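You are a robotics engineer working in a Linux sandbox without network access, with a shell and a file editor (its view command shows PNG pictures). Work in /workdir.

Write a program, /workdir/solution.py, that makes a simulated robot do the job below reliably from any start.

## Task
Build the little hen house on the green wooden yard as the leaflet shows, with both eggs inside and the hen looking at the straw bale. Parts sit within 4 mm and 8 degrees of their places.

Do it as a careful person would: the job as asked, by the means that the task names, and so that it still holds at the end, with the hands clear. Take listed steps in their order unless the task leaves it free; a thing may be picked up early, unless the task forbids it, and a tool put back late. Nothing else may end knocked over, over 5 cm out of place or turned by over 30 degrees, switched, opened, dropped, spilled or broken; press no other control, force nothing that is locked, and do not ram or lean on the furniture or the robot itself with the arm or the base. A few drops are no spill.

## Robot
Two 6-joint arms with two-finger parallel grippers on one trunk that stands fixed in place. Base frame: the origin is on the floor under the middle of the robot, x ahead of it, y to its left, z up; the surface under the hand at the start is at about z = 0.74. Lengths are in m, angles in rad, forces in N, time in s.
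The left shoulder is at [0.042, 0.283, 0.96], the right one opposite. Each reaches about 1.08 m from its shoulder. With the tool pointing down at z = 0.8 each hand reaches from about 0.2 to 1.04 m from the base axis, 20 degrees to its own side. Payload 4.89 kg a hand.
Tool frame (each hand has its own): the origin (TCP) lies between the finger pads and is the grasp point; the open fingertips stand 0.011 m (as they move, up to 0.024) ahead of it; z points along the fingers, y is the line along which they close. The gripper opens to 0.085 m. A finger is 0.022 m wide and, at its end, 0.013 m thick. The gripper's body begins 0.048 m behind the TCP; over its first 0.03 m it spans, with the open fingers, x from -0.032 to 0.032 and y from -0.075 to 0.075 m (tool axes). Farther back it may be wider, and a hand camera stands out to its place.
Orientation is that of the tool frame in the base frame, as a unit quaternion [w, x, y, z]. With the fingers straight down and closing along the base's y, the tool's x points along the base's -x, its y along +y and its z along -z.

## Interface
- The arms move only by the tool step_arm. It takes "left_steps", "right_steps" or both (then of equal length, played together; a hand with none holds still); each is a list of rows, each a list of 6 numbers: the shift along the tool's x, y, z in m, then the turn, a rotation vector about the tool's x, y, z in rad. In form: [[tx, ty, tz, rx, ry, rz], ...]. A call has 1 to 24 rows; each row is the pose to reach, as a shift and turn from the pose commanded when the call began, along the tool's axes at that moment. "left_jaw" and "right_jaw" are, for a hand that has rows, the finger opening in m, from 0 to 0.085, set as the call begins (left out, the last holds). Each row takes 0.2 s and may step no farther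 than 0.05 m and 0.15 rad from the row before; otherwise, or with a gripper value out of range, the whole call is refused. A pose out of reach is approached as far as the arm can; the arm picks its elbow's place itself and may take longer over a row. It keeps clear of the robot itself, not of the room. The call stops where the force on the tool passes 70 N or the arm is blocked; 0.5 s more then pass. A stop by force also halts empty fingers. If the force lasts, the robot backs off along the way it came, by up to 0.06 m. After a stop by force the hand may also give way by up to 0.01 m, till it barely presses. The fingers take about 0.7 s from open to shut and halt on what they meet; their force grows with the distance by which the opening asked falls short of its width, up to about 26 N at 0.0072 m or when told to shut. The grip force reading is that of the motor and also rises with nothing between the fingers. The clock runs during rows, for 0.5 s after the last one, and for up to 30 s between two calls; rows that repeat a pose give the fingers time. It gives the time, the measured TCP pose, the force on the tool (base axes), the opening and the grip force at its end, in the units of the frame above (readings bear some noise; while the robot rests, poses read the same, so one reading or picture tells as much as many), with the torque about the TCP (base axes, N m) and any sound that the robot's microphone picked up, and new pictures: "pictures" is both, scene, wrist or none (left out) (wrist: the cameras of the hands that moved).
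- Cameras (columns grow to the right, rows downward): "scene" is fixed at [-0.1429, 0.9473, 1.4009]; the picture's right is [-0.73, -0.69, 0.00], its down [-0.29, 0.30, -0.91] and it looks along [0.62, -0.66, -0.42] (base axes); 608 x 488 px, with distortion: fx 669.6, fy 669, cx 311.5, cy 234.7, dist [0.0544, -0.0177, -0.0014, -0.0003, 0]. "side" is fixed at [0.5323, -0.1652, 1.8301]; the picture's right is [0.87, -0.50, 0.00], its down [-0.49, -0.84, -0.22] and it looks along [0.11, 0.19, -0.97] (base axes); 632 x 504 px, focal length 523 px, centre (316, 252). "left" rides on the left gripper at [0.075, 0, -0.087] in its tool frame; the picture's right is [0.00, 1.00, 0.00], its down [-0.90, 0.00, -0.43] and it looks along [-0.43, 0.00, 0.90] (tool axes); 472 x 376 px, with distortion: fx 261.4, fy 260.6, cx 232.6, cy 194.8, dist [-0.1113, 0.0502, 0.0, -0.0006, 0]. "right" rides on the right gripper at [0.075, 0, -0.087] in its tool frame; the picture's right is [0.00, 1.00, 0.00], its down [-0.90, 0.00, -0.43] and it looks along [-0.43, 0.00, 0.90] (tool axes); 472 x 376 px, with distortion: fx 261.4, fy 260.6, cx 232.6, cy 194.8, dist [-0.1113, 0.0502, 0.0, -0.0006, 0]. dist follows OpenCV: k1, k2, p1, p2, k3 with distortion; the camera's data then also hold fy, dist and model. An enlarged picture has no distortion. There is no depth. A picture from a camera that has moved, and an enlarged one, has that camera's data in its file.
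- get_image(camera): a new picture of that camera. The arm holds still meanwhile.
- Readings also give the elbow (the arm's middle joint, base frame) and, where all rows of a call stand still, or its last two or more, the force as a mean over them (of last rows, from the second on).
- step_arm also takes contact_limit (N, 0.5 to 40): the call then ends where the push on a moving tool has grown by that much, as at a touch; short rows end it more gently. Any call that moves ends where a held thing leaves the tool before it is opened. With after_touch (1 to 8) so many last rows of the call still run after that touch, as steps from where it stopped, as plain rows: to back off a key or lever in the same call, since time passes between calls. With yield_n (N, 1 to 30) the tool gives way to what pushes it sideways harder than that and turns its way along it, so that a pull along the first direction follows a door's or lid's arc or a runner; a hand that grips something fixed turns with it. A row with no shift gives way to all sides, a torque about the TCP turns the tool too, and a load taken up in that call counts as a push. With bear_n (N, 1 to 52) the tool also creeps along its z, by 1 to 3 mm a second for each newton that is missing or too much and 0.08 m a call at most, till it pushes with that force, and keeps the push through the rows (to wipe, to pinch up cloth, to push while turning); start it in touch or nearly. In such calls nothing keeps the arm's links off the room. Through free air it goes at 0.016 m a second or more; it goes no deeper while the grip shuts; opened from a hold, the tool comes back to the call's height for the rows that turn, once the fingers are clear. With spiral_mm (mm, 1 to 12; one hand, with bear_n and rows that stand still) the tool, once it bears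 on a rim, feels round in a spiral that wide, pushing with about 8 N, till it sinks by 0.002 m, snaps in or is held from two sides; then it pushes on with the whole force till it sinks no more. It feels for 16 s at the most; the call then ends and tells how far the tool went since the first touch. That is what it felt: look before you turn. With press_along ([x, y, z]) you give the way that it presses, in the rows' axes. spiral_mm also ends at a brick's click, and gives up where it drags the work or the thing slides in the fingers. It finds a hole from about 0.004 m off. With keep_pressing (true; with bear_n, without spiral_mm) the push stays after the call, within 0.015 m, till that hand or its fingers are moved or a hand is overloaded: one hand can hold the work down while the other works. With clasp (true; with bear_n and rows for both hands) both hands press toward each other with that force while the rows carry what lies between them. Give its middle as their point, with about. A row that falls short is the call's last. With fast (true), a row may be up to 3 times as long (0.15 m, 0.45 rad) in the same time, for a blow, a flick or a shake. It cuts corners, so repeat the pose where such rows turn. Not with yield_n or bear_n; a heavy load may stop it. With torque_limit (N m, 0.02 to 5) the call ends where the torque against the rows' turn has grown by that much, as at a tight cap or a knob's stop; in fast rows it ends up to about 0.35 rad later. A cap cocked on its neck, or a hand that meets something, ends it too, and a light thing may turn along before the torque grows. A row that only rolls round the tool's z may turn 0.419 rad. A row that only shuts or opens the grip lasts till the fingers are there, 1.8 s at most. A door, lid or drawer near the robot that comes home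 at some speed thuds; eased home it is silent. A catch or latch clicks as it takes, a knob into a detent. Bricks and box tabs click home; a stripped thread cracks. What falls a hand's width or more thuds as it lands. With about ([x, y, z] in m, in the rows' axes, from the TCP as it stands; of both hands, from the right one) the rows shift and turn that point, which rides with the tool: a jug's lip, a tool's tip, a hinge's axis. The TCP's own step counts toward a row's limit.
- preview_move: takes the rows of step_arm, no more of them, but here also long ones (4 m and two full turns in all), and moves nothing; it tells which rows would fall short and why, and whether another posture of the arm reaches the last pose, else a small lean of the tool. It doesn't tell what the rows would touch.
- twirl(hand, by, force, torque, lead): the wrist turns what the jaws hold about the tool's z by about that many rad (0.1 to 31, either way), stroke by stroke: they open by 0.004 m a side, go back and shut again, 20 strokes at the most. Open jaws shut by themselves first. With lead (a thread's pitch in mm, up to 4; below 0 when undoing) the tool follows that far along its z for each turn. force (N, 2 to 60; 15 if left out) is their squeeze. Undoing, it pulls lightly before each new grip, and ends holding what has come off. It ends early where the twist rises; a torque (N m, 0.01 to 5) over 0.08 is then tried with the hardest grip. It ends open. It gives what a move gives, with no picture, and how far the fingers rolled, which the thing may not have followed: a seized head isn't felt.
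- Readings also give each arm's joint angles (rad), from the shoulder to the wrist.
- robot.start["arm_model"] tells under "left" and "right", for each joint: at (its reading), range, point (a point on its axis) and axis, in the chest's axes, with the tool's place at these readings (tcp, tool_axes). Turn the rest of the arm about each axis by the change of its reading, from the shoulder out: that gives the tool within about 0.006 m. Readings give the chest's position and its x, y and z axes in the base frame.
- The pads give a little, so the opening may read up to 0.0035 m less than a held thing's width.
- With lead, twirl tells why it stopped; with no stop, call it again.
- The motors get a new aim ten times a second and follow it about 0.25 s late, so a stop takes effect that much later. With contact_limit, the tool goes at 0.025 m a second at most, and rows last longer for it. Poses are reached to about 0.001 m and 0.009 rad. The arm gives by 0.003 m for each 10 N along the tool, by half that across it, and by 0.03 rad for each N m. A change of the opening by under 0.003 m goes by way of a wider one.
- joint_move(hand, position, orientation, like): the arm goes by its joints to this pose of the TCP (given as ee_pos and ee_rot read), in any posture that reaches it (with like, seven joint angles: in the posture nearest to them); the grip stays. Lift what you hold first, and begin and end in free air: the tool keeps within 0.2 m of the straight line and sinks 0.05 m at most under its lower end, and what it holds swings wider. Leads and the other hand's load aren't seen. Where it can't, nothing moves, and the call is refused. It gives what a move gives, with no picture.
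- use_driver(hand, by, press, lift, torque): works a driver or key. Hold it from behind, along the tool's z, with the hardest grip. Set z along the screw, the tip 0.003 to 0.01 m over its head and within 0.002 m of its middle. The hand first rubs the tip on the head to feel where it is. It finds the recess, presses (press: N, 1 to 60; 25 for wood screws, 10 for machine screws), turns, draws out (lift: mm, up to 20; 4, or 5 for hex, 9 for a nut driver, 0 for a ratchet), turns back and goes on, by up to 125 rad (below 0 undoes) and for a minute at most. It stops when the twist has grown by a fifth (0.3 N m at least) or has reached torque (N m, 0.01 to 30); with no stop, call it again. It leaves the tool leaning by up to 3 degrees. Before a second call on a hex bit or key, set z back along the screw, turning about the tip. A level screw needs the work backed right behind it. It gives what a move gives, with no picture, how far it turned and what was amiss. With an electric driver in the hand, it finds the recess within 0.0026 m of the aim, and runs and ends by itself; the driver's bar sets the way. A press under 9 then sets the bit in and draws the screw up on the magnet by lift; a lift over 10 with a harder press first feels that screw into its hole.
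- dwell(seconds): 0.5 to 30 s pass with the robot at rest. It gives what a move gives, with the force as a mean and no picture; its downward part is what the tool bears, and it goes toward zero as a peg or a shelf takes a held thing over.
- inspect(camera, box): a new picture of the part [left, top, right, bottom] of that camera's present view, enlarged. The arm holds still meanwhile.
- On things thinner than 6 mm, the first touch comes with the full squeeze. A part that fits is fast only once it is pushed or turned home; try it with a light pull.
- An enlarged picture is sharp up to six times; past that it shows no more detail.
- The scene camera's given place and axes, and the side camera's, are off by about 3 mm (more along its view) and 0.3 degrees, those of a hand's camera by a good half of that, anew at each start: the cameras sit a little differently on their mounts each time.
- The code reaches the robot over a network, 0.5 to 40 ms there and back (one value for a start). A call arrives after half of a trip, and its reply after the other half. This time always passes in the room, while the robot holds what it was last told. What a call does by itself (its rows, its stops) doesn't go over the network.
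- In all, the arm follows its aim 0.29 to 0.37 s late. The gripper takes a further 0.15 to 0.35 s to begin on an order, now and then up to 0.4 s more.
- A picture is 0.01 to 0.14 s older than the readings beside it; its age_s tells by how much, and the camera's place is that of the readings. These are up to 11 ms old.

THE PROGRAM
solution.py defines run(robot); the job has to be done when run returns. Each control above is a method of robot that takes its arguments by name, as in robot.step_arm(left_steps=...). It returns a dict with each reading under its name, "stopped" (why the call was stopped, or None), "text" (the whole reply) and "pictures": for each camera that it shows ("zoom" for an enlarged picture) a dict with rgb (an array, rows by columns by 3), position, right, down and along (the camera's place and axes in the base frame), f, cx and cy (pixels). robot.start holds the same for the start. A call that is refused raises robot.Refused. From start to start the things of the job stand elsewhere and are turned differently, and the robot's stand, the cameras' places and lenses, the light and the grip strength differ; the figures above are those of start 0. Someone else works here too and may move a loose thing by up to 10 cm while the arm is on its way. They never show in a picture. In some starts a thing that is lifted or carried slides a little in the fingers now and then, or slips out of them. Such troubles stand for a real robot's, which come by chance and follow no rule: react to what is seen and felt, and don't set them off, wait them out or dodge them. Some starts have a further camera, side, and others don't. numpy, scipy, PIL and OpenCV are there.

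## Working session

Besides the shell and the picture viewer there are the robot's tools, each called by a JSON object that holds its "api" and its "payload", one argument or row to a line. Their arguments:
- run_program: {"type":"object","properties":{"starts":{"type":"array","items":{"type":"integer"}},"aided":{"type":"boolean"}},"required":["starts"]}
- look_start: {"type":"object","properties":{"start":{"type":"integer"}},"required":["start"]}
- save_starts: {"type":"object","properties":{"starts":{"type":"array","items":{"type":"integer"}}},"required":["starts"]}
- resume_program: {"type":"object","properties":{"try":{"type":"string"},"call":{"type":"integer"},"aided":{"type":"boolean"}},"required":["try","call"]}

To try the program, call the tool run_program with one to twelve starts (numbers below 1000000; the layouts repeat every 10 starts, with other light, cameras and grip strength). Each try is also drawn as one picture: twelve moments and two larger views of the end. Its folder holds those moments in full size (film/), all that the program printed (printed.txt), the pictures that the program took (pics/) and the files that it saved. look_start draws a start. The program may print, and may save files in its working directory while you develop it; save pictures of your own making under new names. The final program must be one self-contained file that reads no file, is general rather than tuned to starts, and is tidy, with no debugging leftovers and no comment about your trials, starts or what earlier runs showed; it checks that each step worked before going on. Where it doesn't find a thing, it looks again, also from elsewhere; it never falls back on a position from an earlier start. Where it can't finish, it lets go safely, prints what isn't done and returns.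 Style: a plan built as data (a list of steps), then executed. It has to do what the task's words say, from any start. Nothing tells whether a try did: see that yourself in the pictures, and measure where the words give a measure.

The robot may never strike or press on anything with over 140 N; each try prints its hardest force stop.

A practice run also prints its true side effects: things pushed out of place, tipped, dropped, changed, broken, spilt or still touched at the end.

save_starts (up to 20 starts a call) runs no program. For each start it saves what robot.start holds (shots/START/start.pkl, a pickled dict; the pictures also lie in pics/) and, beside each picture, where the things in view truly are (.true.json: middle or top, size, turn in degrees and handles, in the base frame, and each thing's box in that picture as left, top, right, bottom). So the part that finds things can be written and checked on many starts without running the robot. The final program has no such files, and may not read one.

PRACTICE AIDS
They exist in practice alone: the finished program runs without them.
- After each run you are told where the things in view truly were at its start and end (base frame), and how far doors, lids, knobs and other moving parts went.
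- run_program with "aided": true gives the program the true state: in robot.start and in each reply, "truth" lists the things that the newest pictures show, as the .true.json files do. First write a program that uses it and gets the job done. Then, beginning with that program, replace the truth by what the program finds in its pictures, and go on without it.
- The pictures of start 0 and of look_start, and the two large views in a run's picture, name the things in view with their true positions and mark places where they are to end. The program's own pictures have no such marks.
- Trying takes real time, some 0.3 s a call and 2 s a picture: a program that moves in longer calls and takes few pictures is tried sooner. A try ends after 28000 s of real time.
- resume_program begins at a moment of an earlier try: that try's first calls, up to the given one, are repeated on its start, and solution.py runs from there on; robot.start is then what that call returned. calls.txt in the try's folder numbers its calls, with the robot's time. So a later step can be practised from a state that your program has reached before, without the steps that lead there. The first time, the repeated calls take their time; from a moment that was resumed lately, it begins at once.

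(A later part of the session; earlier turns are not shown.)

View /workdir/v/m.png

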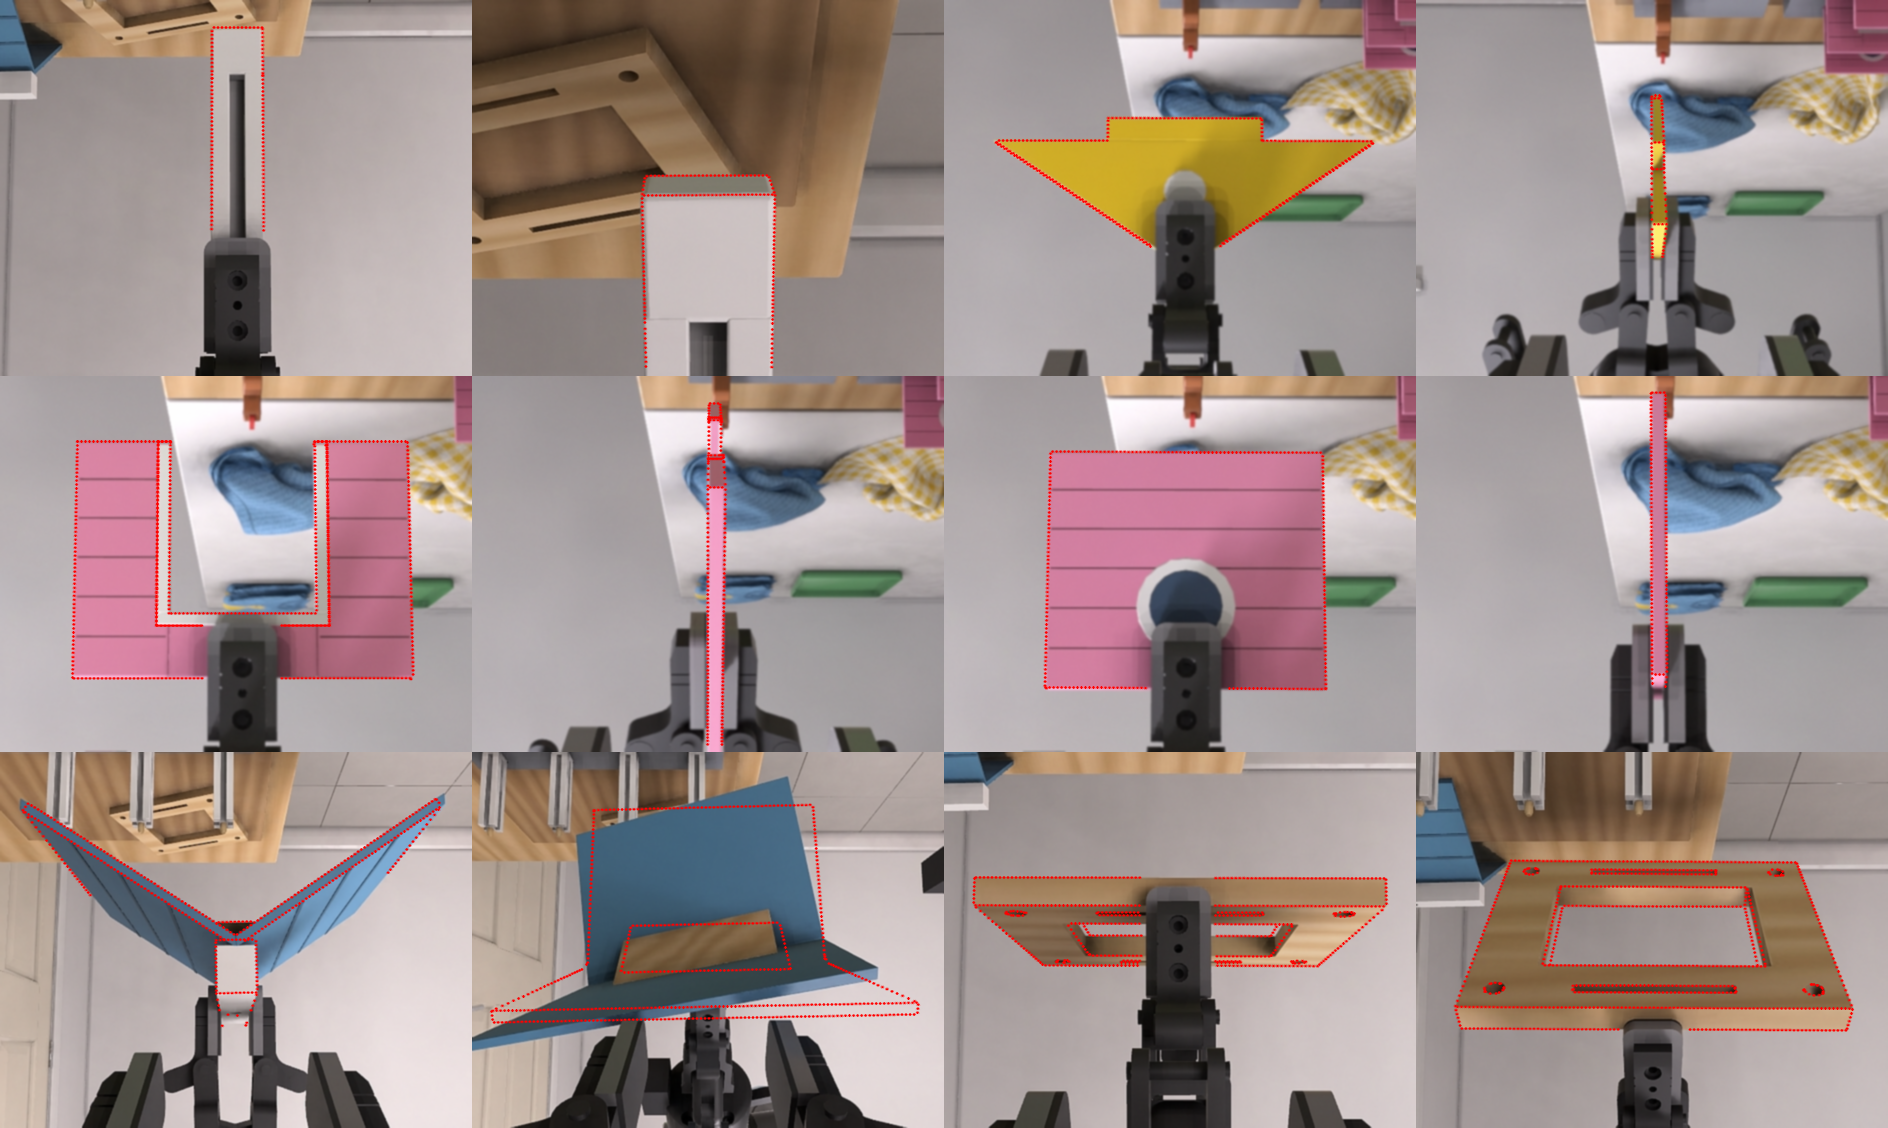

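```bash
cd /workdir; ls -la . src dev; cat src/10_shapes.py
```

```text
.:
total 68
drwxr-xr-x  9 agent agent  4096 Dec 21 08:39 .
drwxr-xr-x 22 root  root   4096 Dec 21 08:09 ..
drwxr-xr-x  2 agent agent  4096 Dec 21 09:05 dev
drwxr-xr-x  2 agent agent  4096 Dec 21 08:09 pics
drwxr-xr-x 10 agent agent  4096 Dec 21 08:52 runs
drwxr-xr-x 22 agent agent  4096 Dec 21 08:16 shots
-rw-r--r--  1 agent agent 26563 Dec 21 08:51 solution.py
drwxr-xr-x  2 agent agent  4096 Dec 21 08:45 src
drwxr-xr-x  3 agent agent  4096 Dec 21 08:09 start0
drwxr-xr-x  2 agent agent  4096 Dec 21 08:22 v

dev:
total 60
drwxr-xr-x 2 agent agent 4096 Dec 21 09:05 .
drwxr-xr-x 9 agent agent 4096 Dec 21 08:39 ..
-rw-r--r-- 1 agent agent 3023 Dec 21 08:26 base0.py
-rw-r--r-- 1 agent agent 1774 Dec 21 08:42 cal1.py
-rw-r--r-- 1 agent agent 2175 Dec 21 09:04 cal2.py
-rw-r--r-- 1 agent agent 2869 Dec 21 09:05 cal3.py
-rw-r--r-- 1 agent agent 4158 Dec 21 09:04 dv.py
-rw-r--r-- 1 agent agent 3136 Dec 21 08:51 e1.py
-rw-r--r-- 1 agent agent  640 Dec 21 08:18 mont.py
-rw-r--r-- 1 agent agent  457 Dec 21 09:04 mounts0.pkl
-rw-r--r-- 1 agent agent  953 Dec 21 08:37 plot.py
-rw-r--r-- 1 agent agent  278 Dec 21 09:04 vane0.pkl
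-rwxr-xr-x 1 agent agent   91 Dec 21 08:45 x.sh
-rw-r--r-- 1 agent agent  805 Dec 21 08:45 xtools.py

src:
total 36
drwxr-xr-x 2 agent agent 4096 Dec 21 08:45 .
drwxr-xr-x 9 agent agent 4096 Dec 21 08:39 ..
-rw-r--r-- 1 agent agent 7384 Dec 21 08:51 10_shapes.py
-rw-r--r-- 1 agent agent 8834 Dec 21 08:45 30_vision.py
-rw-r--r-- 1 agent agent 6404 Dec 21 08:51 40_robot.py
import itertools
from dataclasses import dataclass, field

import cv2
import numpy as np
from scipy.spatial import ConvexHull
from scipy.spatial.transform import Rotation

MM = 0.001
DEG = np.pi / 180
UP = np.array([0.0, 0.0, 1.0])


# ---------------------------------------------------------------- poses

def pose(position=(0, 0, 0), rotation=np.eye(3)):
    matrix = np.eye(4)
    matrix[:3, :3], matrix[:3, 3] = rotation, position
    return matrix


def shift(x=0.0, y=0.0, z=0.0):
    return pose((x, y, z))


def turn(axis, degrees):
    return pose(rotation=Rotation.from_euler(axis, degrees, degrees=True).as_matrix())


def from_rotvec(vector):
    return Rotation.from_rotvec(vector).as_matrix()


def to_rotvec(rotation):
    return Rotation.from_matrix(rotation).as_rotvec()


def squared(matrix):
    """The pose with its axes made exactly square."""
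    return pose(matrix[:3, 3], Rotation.from_matrix(matrix[:3, :3]).as_matrix())


def inverse(matrix):
    return pose(-matrix[:3, :3].T @ matrix[:3, 3], matrix[:3, :3].T)


def apply(matrix, points):
    return np.asarray(points) @ matrix[:3, :3].T + matrix[:3, 3]


def nudged(matrix, twist):
    """The pose shifted and turned about its own origin, along the base's axes."""
    return pose(matrix[:3, 3] + twist[:3], from_rotvec(twist[3:]) @ matrix[:3, :3])


def difference(goal, matrix):
    """The twist that nudges a pose onto the goal."""
    return np.r_[goal[:3, 3] - matrix[:3, 3], to_rotvec(goal[:3, :3] @ matrix[:3, :3].T)]


def norm(vectors):
    return np.linalg.norm(vectors, axis=-1)


def unit(vectors):
    return vectors / np.maximum(norm(vectors), 1e-12)[..., None]


def heading(vector):
    return np.arctan2(vector[1], vector[0]) / DEG


def tilt(matrix):
    return np.arccos(np.clip(matrix[2, 2], -1, 1)) / DEG


# ---------------------------------------------------------------- shapes

class Solid:
    """The convex hull of points given in mm, less any convex holes."""

    def __init__(self, points, colour=None, holes=()):
        points = np.asarray(points, float) * MM
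        hull = ConvexHull(points)
        _, first, face = np.unique(hull.equations.round(6) + 0.0, axis=0, return_index=True, return_inverse=True)
        self.normals, self.offsets = hull.equations[first, :3], hull.equations[first, 3]
        self.corners, self.colour, self.holes = points[hull.vertices], colour, holes
        self.centre = (points.min(0) + points.max(0)) / 2
        self.radius = norm(points - self.centre).max()
        edges, sides = [], []
        for index, (triangle, neighbours) in enumerate(zip(hull.simplices, hull.neighbors)):
            for k, other in enumerate(neighbours):
                if face[index] < face[other]:
                    edges.append(points[np.delete(triangle, k)])
                    sides.append((face[index], face[other]))
        self.edges, self.sides = np.array(edges), np.array(sides)

    def span(self, origin, rays):
        """Where each ray enters and leaves the hull, and through which faces."""
        slope = rays @ self.normals.T
        slope[slope == 0] = 1e-12
        depth = -(self.normals @ origin + self.offsets) / slope
        entering, leaving = np.where(slope < 0, depth, -np.inf), np.where(slope > 0, depth, np.inf)
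        return entering.max(1), leaving.min(1), entering.argmax(1), leaving.argmin(1)

    def cast(self, origin, rays):
        """The distance along each ray to the surface, and the surface's normal there."""
        near, far, face, _ = self.span(origin, rays)
        normal = self.normals[face]
        for hole in self.holes:
            begin, end, _, wall = hole.span(origin, rays)
            inside = (begin <= near + 1e-6) & (near < end)
            near[inside], normal[inside] = end[inside], -hole.normals[wall[inside]]
        return np.where((near < far - 1e-6) & (near > 0), near, np.inf), normal

    def distance(self, points):
        """A lower bound on each point's distance from the solid, negative inside it."""
        distance = (points @ self.normals.T + self.offsets).max(-1)
        for hole in self.holes:
            upright = np.abs(hole.normals[:, 2]) < 0.99
            room = -(points @ hole.normals[upright].T + hole.offsets[upright]).max(-1)
            distance = np.maximum(distance, np.minimum(room, points[..., 2] - hole.corners[:, 2].min()))
        return distance


class Shape:
    """A rigid body made of solids."""

    def __init__(self, *solids):
        self.solids = solids
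        self.corners = np.vstack([solid.corners for solid in solids])
        self.centre = (self.corners.min(0) + self.corners.max(0)) / 2
        self.radius = norm(self.corners - self.centre).max()


@dataclass(eq=False)
class Thing:
    name: str
    shape: Shape
    pose: np.ndarray

    @property
    def centre(self):
        return apply(self.pose, self.shape.centre)

    def at(self, matrix):
        return Thing(self.name, self.shape, matrix)


def box(x, y, z):
    """The corners of a box; each extent is a range, or a width about zero."""
    return list(itertools.product(*[(-s / 2, s / 2) if np.isscalar(s) else s for s in (x, y, z)]))


def moved(points, x=0.0, y=0.0, z=0.0):
    return np.asarray(points, float) + (x, y, z)


def ring(a, b=None, sides=20):
    angles = np.arange(sides) * 2 * np.pi / sides
    return np.c_[a * np.cos(angles), (b or a) * np.sin(angles)]


def lathe(*profile, sides=20):
    """The points of a body turned about z, from (radius, height) pairs."""
    return np.vstack([np.c_[ring(radius, sides=sides), np.full(sides, height)] for radius, height in profile])


def sheet(outline, thickness):
    """The points of an outline in x and z, given a thickness along y."""
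    return [(x, y, z) for x, z in outline for y in (-thickness / 2, thickness / 2)]


def slab(length, width, heights, rounding):
    """The points of a box whose upright edges are rounded."""
    arc = ring(rounding, sides=12)
    outline = [(np.sign(sx) * (length / 2 - rounding) + x, np.sign(sy) * (width / 2 - rounding) + y)
               for sx in (-1, 1) for sy in (-1, 1) for x, y in arc]
    return [(x, y, z) for x, y in outline for z in heights]


def cast(things, origin, rays):
    """For unit rays from one origin: distance, index of the thing hit (-1: none), its colour and normal."""
    depth, owner = np.full(len(rays), np.inf), np.full(len(rays), -1)
    colour, normal = np.full(len(rays), '', dtype='<U8'), np.zeros((len(rays), 3))

    def passing(centre, radius, directions):
        return np.flatnonzero(centre @ centre - np.maximum(directions @ centre, 0) ** 2 < radius ** 2)

    for index, thing in enumerate(things):
        near = passing(thing.centre - origin, thing.shape.radius, rays)
        if not len(near):
            continue
        start, directions = apply(inverse(thing.pose), origin), rays[near] @ thing.pose[:3, :3]
        for solid in thing.shape.solids:
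            some = passing(solid.centre - start, solid.radius, directions)
            if len(some):
                distance, facing = solid.cast(start, directions[some])
                closer = distance < depth[near[some]]
                hit = near[some][closer]
                depth[hit], owner[hit], colour[hit] = distance[closer], index, solid.colour
                normal[hit] = facing[closer] @ thing.pose[:3, :3].T
    return depth, owner, colour, normal
```

```bash
cd /workdir; cat src/30_vision.py; cat src/40_robot.py
```

```text
# ---------------------------------------------------------------- pictures

class View:
    """An undistorted picture and where it was taken from; the pose's axes are right, down and along."""

    def __init__(self, picture, matrix, camera):
        self.pose, self.camera = matrix, camera
        self.f, self.middle = picture['f'], np.array([picture['cx'], picture['cy']]) - 0.5
        self.rgb = np.asarray(picture['rgb'], np.float32) / 255
        self.size = np.array(self.rgb.shape[1::-1])
        if picture.get('dist') is not None:
            def lens(fy):
                return np.array([[self.f, 0, self.middle[0]], [0, fy, self.middle[1]], [0, 0, 1]])
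            self.rgb = cv2.undistort(self.rgb, lens(picture['fy']), np.array(picture['dist']), None, lens(self.f))
        self.rgb = cv2.GaussianBlur(self.rgb, (0, 0), 0.8)

    @property
    def eye(self):
        return self.pose[:3, 3]

    def project(self, points):
        local = (np.asarray(points) - self.eye) @ self.pose[:3, :3]
        return self.f * local[..., :2] / np.maximum(local[..., 2:], 1e-3) + self.middle

    def rays(self, pixels):
        flat = (np.asarray(pixels) - self.middle) / self.f
        return unit(np.concatenate([flat, np.ones_like(flat[..., :1])], -1)) @ self.pose[:3, :3].T

    def holds(self, pixels, border=0):
        return np.all((pixels >= border) & (pixels <= self.size - 1 - border), axis=-1)

    def sample(self, image, pixels):
        return cv2.remap(image, pixels.astype(np.float32), None, cv2.INTER_LINEAR, borderMode=cv2.BORDER_REPLICATE)


def outline(thing, view, scene, count):
    """Points on a thing's visible edges, their normals in the picture, and the colours on either side."""
    eye = apply(inverse(thing.pose), view.eye)
    segments = []
    for solid in thing.shape.solids:
        one, other = (solid.normals @ eye + solid.offsets > 0)[solid.sides.T]
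        sharp = np.einsum('ij,ij->i', *solid.normals[solid.sides.T]) < 0.85
        segments += [solid.edges[(one != other) | (one & sharp)]] + [hole.edges for hole in solid.holes]
    segments = apply(thing.pose, np.concatenate(segments))
    ends = view.project(segments)
    lengths = np.minimum(norm(ends[:, 1] - ends[:, 0]), 2000) + 1e-9
    total = np.cumsum(lengths)
    step = max(4.0, total[-1] / count)
    marks = np.arange(step / 2, total[-1], step)
    which = np.searchsorted(total, marks)
    share = ((total[which] - marks) / lengths[which])[:, None]
    points = segments[which, 0] * share + segments[which, 1] * (1 - share)
    normals = unit(ends[which, 1] - ends[which, 0]) @ np.array([[0.0, 1.0], [-1.0, 0.0]])
    inside = view.holds(view.project(points), 6)
    points, normals = points[inside], normals[inside]
    pixels, reach = view.project(points), norm(points - view.eye)
    rays = view.rays(np.vstack([pixels - 1.5 * normals, pixels + 1.5 * normals]))
    seen = cast([thing] + [other for other in scene if other.name != thing.name], view.eye, rays)
    depth, owner, colour, facing = (a.reshape(2, len(points), *a.shape[1:]) for a in seen)
    behind, slack = np.minimum(depth, 9) - reach, 1 * MM + 8 * reach / view.f
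    own = (owner == 0) & (np.abs(behind) < slack)
    hits = rays.reshape(facing.shape) * np.minimum(depth, 9)[..., None]
    stepped = np.abs(((hits[0] - hits[1]) * facing).sum(2)).max(0) > 1.5 * MM
    differs = (colour[0] != colour[1]) | ((facing[0] * facing[1]).sum(1) < 0.85) | stepped
    keep = own.any(0) & (behind.min(0) > -slack) & differs
    return points[keep], normals[keep], colour[:, keep]


class Edges:
    """How well the picture matches each outline point of a thing, at each offset along the point's normal."""

    def __init__(self, thing, view, scene, search, count=900):
        self.thing, self.view = thing, view
        self.points, self.normals, self.colours = outline(thing, view, scene, count)
        self.local = apply(inverse(view.pose), self.points)
        self.scale = view.f / norm(thing.centre - view.eye)
        self.reach = int(np.clip(search * self.scale, 3, 60)) + 4
        self.offsets = np.arange(-self.reach, self.reach + 1)
        self.match = np.zeros((len(self.points), len(self.offsets)), np.float32)
        if not len(self.points):
            return
        along = self.normals[:, None, ::-1] * (1, -1)
        pixels = view.project(self.points)[:, None] + self.normals[:, None] * self.offsets[:, None]
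        strip = sum(view.sample(view.rgb, pixels + along * k) for k in (-1.5, 0, 1.5)) / 3
        self.slope = norm(np.gradient(strip, axis=1)) / (strip.mean(2) + 0.25)
        peak = (self.slope >= np.roll(self.slope, 1, 1)) & (self.slope > np.roll(self.slope, -1, 1))
        peak[:, :3] = peak[:, -3:] = False
        self.match = peak * view.holds(pixels) * self.slope ** 2 / (self.slope ** 2 + 0.04 ** 2)
        self.match *= colour_agreement(view, strip, self.colours)

    def motion(self, frame):
        """Pixels along each normal for a twist of the points, given in a frame."""
        flat = self.local[:, :2] / self.local[:, 2:]
        gradient = np.c_[self.normals, -(self.normals * flat).sum(1)] * self.view.f / self.local[:, 2:]
        gradient = gradient @ self.view.pose[:3, :3].T @ frame[:3, :3]
        return np.c_[gradient, np.cross(apply(inverse(frame), self.points), gradient)]

    def nearest(self, expected, spread):
        """The offset of the likeliest edge near the expected one, and how far it is to be trusted."""
        likely = self.match / (1 + ((self.offsets - expected[:, None]) / spread) ** 2) ** 2
        rows, best = np.arange(len(likely)), np.clip(likely.argmax(1), 1, 2 * self.reach - 1)
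        left, top, right = (self.slope[rows, best + k] for k in (-1, 0, 1))
        fine = np.clip(0.5 * (right - left) / np.maximum(2 * top - left - right, 1e-6), -0.5, 0.5)
        return self.offsets[best] + fine, likely[rows, best]


def colour_agreement(view, strip, colours):
    return 1.0


@dataclass(eq=False)
class Unknown:
    """A pose to be found. It may differ from its first value by about `slack` along the axes of `frame`."""
    frame: np.ndarray
    slack: np.ndarray
    things: list = ()
    views: list = ()
    twist: np.ndarray = field(default_factory=lambda: np.zeros(6))

    def advance(self, step):
        self.twist = self.twist + step
        change = pose(step[:3], from_rotvec(step[3:]))
        for thing in self.things:
            thing.pose = self.frame @ change @ inverse(self.frame) @ thing.pose
        for view in self.views:
            view.pose = view.pose @ change

    def motion(self, edges):
        if edges.thing in self.things:
            return edges.motion(self.frame)
        return -edges.motion(edges.view.pose) if edges.view in self.views else None


def slack(shifts, turns):
    """Likely errors, from mm and degrees."""
    return np.r_[np.broadcast_to(shifts, 3) * MM, np.broadcast_to(turns, 3) * DEG]


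def fit(things, views, scene, unknowns, searches=(3, 1.5, 0.8)):
    """Adjusts the unknowns till the things' outlines lie on the pictures' edges; searches are in mm.

    Gives each thing's share of outline points that found an edge."""
    stiffness = np.concatenate([1 / unknown.slack ** 2 for unknown in unknowns])
    for search in searches:
        blocks = []
        for edges in (Edges(thing, view, scene, 2 * search * MM) for view in views for thing in things):
            motions = {k: motion for k, unknown in enumerate(unknowns) if (motion := unknown.motion(edges)) is not None}
            if len(edges.points) >= 8:
                columns = np.array([6 * k + i for k in motions for i in range(6)], int)
                blocks.append((edges, columns, np.hstack([np.zeros((len(edges.points), 0)), *motions.values()])))
        step, so_far = np.zeros(len(stiffness)), np.concatenate([unknown.twist for unknown in unknowns])
        for spread in search * MM * np.geomspace(1, 0.4, 6):
            normal, right = np.diag(stiffness), -stiffness * so_far
            for edges, columns, motion in blocks:
                width = max(spread * edges.scale, 1.0)
                offset, weight = edges.nearest(motion @ step[columns], width)
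                weighted = motion.T * (weight / (1 + len(weight) / 60) / (0.3 + 0.25 * width ** 2))
                normal[np.ix_(columns, columns)] += weighted @ motion
                right[columns] += weighted @ offset
            step = np.linalg.solve(normal, right)
        for k, unknown in enumerate(unknowns):
            unknown.advance(step[6 * k:6 * k + 6])
    found = {thing.name: [] for thing in things}
    for edges, columns, motion in blocks:
        found[edges.thing.name] += list(edges.nearest(motion @ step[columns], max(2.0, 0.7 * MM * edges.scale))[1])
    return {name: float(np.sum(shares) / (len(shares) + 10)) for name, shares in found.items()}


# ---------------------------------------------------------------- the robot

DOWN = turn('y', 180)
MOUNT = shift(0.075, 0, -0.087) @ turn('y', -25.45) @ turn('z', 90)
OPEN = 0.085


class Trouble(Exception):
    """A step went wrong in a way that looking again may mend."""


def tip_depth(opening):
    """How far ahead of the TCP the fingertips stand."""
    return np.sqrt(0.0575 ** 2 - (opening / 2 - 0.0057) ** 2) - 0.033


class Arm:
    """One arm: its readings, its kinematics and its moves."""

    def __init__(self, body, side):
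        self.body, self.side, self.sign = body, side, 1 if side == 'left' else -1
        model = body.reply['arm_model'][side]
        points = np.array(model['point']) + body.reply['chest position']
        self.base, self.limits = points[0], np.array(model['range'])[[0, 1, 3, 4, 5, 6]]
        across = np.array(model['axis'][1])
        inboard = (self.base - points) @ across
        flat = points + inboard[:, None] * across
        self.upper, self.fore = norm(flat[3] - flat[1]), norm(flat[4] - flat[3])
        self.offset, self.wrist = inboard[5], norm((flat[6] - flat[5])[:2])
        self.hand = points[5, 2] - model['tcp'][2] - body.reply['chest position'][2]
        self.aim, self.jaw, self.mount, self.held = self.tool, OPEN, MOUNT.copy(), None

    def reading(self, name):
        return np.array(self.body.reply[f'{self.side}_{name}'])

    @property
    def tool(self):
        return pose(self.reading('ee_pos'), Rotation.from_quat(np.roll(self.reading('ee_rot'), -1)).as_matrix())

    @property
    def width(self):
        return float(self.reading('width'))

    def solve(self, tool):
        """The joint angles for a tool pose and the arm's skeleton there; None where it is out of reach."""
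        centre = tool[:3, 3] - self.hand * tool[:3, 2]
        reach = centre - self.base
        if norm(reach[:2]) < 0.25:
            return None
        bearing = np.arctan2(reach[1], reach[0]) + np.arcsin(self.offset / norm(reach[:2]))
        outward = np.array([np.cos(bearing), np.sin(bearing), 0])
        across = np.array([-outward[1], outward[0], 0])
        sideways = tool[:3, 2] @ across
        axis = unit(tool[2, 2] * -outward + (tool[:3, 2] @ outward) * UP)
        out, up = (reach - self.wrist * axis) @ outward, (reach - self.wrist * axis)[2]
        bend = (out ** 2 + up ** 2 - self.upper ** 2 - self.fore ** 2) / (2 * self.upper * self.fore)
        if abs(bend) > np.cos(0.3) or abs(sideways) > 0.93:
            return None
        elbow = np.arccos(bend)
        shoulder = np.arctan2(out, up) - np.arctan2(self.fore * np.sin(elbow), self.upper + self.fore * bend)
        roll = np.arctan2(axis @ tool[:3, 1], -axis @ tool[:3, 0])
        angles = np.array([-self.sign * bearing, shoulder, elbow, shoulder + elbow + np.arctan2(axis[2], axis @ outward),
                           np.arccos(-self.sign * sideways), -self.sign * roll])
        if np.any(angles < self.limits[:, 0] + 0.1) or np.any(angles > self.limits[:, 1] - 0.1):
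            return None
        joint = self.base + self.upper * (np.sin(shoulder) * outward + np.cos(shoulder) * UP)
        inboard = -self.offset * across
        knuckle = centre - self.wrist * axis
        return angles, np.array([self.base + inboard, joint + inboard, joint, knuckle - inboard, knuckle, centre,
                                 tool[:3, 3] - 0.13 * tool[:3, 2]])

    def follow(self, poses, jaw=None, rest=0, **options):
        """Goes through tool poses; gives why the arm stopped early, if it did."""
        poses = list(poses) + [poses[-1]] * rest
        for first in range(0, len(poses), 24):
            steps = [inverse(self.aim) @ matrix for matrix in poses[first:first + 24]]
            rows = {f'{self.side}_steps': [np.r_[step[:3, 3], to_rotvec(step[:3, :3])].tolist() for step in steps]}
            if jaw is not None and first == 0:
                self.jaw = rows[f'{self.side}_jaw'] = float(np.clip(jaw, 0, OPEN))
            stopped = self.body.call('step_arm', **rows, **options)['stopped']
            self.aim = squared(self.aim @ steps[-1])
            if stopped or 'bear_n' in options or 'yield_n' in options or 'out of reach' in self.body.reply['text']:
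                self.aim = self.tool
            if stopped:
                return stopped
        return None

    def slide(self, goal, pace=0.03, **options):
        """Goes straight to a pose."""
        twist = difference(goal, self.aim)
        rows = int(max(norm(twist[:3]) / pace, norm(twist[3:]) / 0.12)) + 1
        return self.follow([nudged(self.aim, twist * (k + 1) / rows) for k in range(rows)], **options)

    def set_jaw(self, opening):
        self.follow([self.aim], jaw=opening, rest=1)

    def view(self, point=None, radius=None):
        """A picture from the hand's camera, enlarged around a point if one is given."""
        picture = self.body.picture(self.side, self.tool @ self.mount, point, radius)
        tool = pose(self.tool[:3, 3], camera_pose(picture)[:3, :3] @ MOUNT[:3, :3].T)
        return View(picture, tool @ self.mount, self.side)


def camera_pose(picture):
    return squared(pose(picture['position'], np.c_[picture['right'], picture['down'], picture['along']]))


class Body:
    """The whole robot and its latest readings."""

    def __init__(self, robot):
        self.robot, self.reply = robot, robot.start
        self.lenses = robot.start['pictures']
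        self.arms = {side: Arm(self, side) for side in ('left', 'right')}

    def call(self, name, **arguments):
        self.reply = getattr(self.robot, name)(**arguments)
        return self.reply

    def picture(self, camera, matrix, point, radius):
        if point is None:
            return self.robot.get_image(camera=camera)['pictures'][camera]
        lens = self.lenses[camera]
        size, local = np.array(lens['rgb'].shape[1::-1]), apply(inverse(matrix), point)
        flat = local[:2] / local[2]
        k1, k2 = lens.get('dist', (0, 0))[:2]
        middle = lens['f'] * flat * (1 + k1 * (flat @ flat) + k2 * (flat @ flat) ** 2) + (lens['cx'], lens['cy'])
        half = size / 2 * np.clip(2 * lens['f'] * radius / local[2] / size[1], 1 / 6, 1)
        middle = np.clip(middle, half, size - half)
        box = np.r_[middle - half, middle + half].round().astype(int).tolist()
        return self.robot.inspect(camera=camera, box=box)['pictures']['zoom']
```

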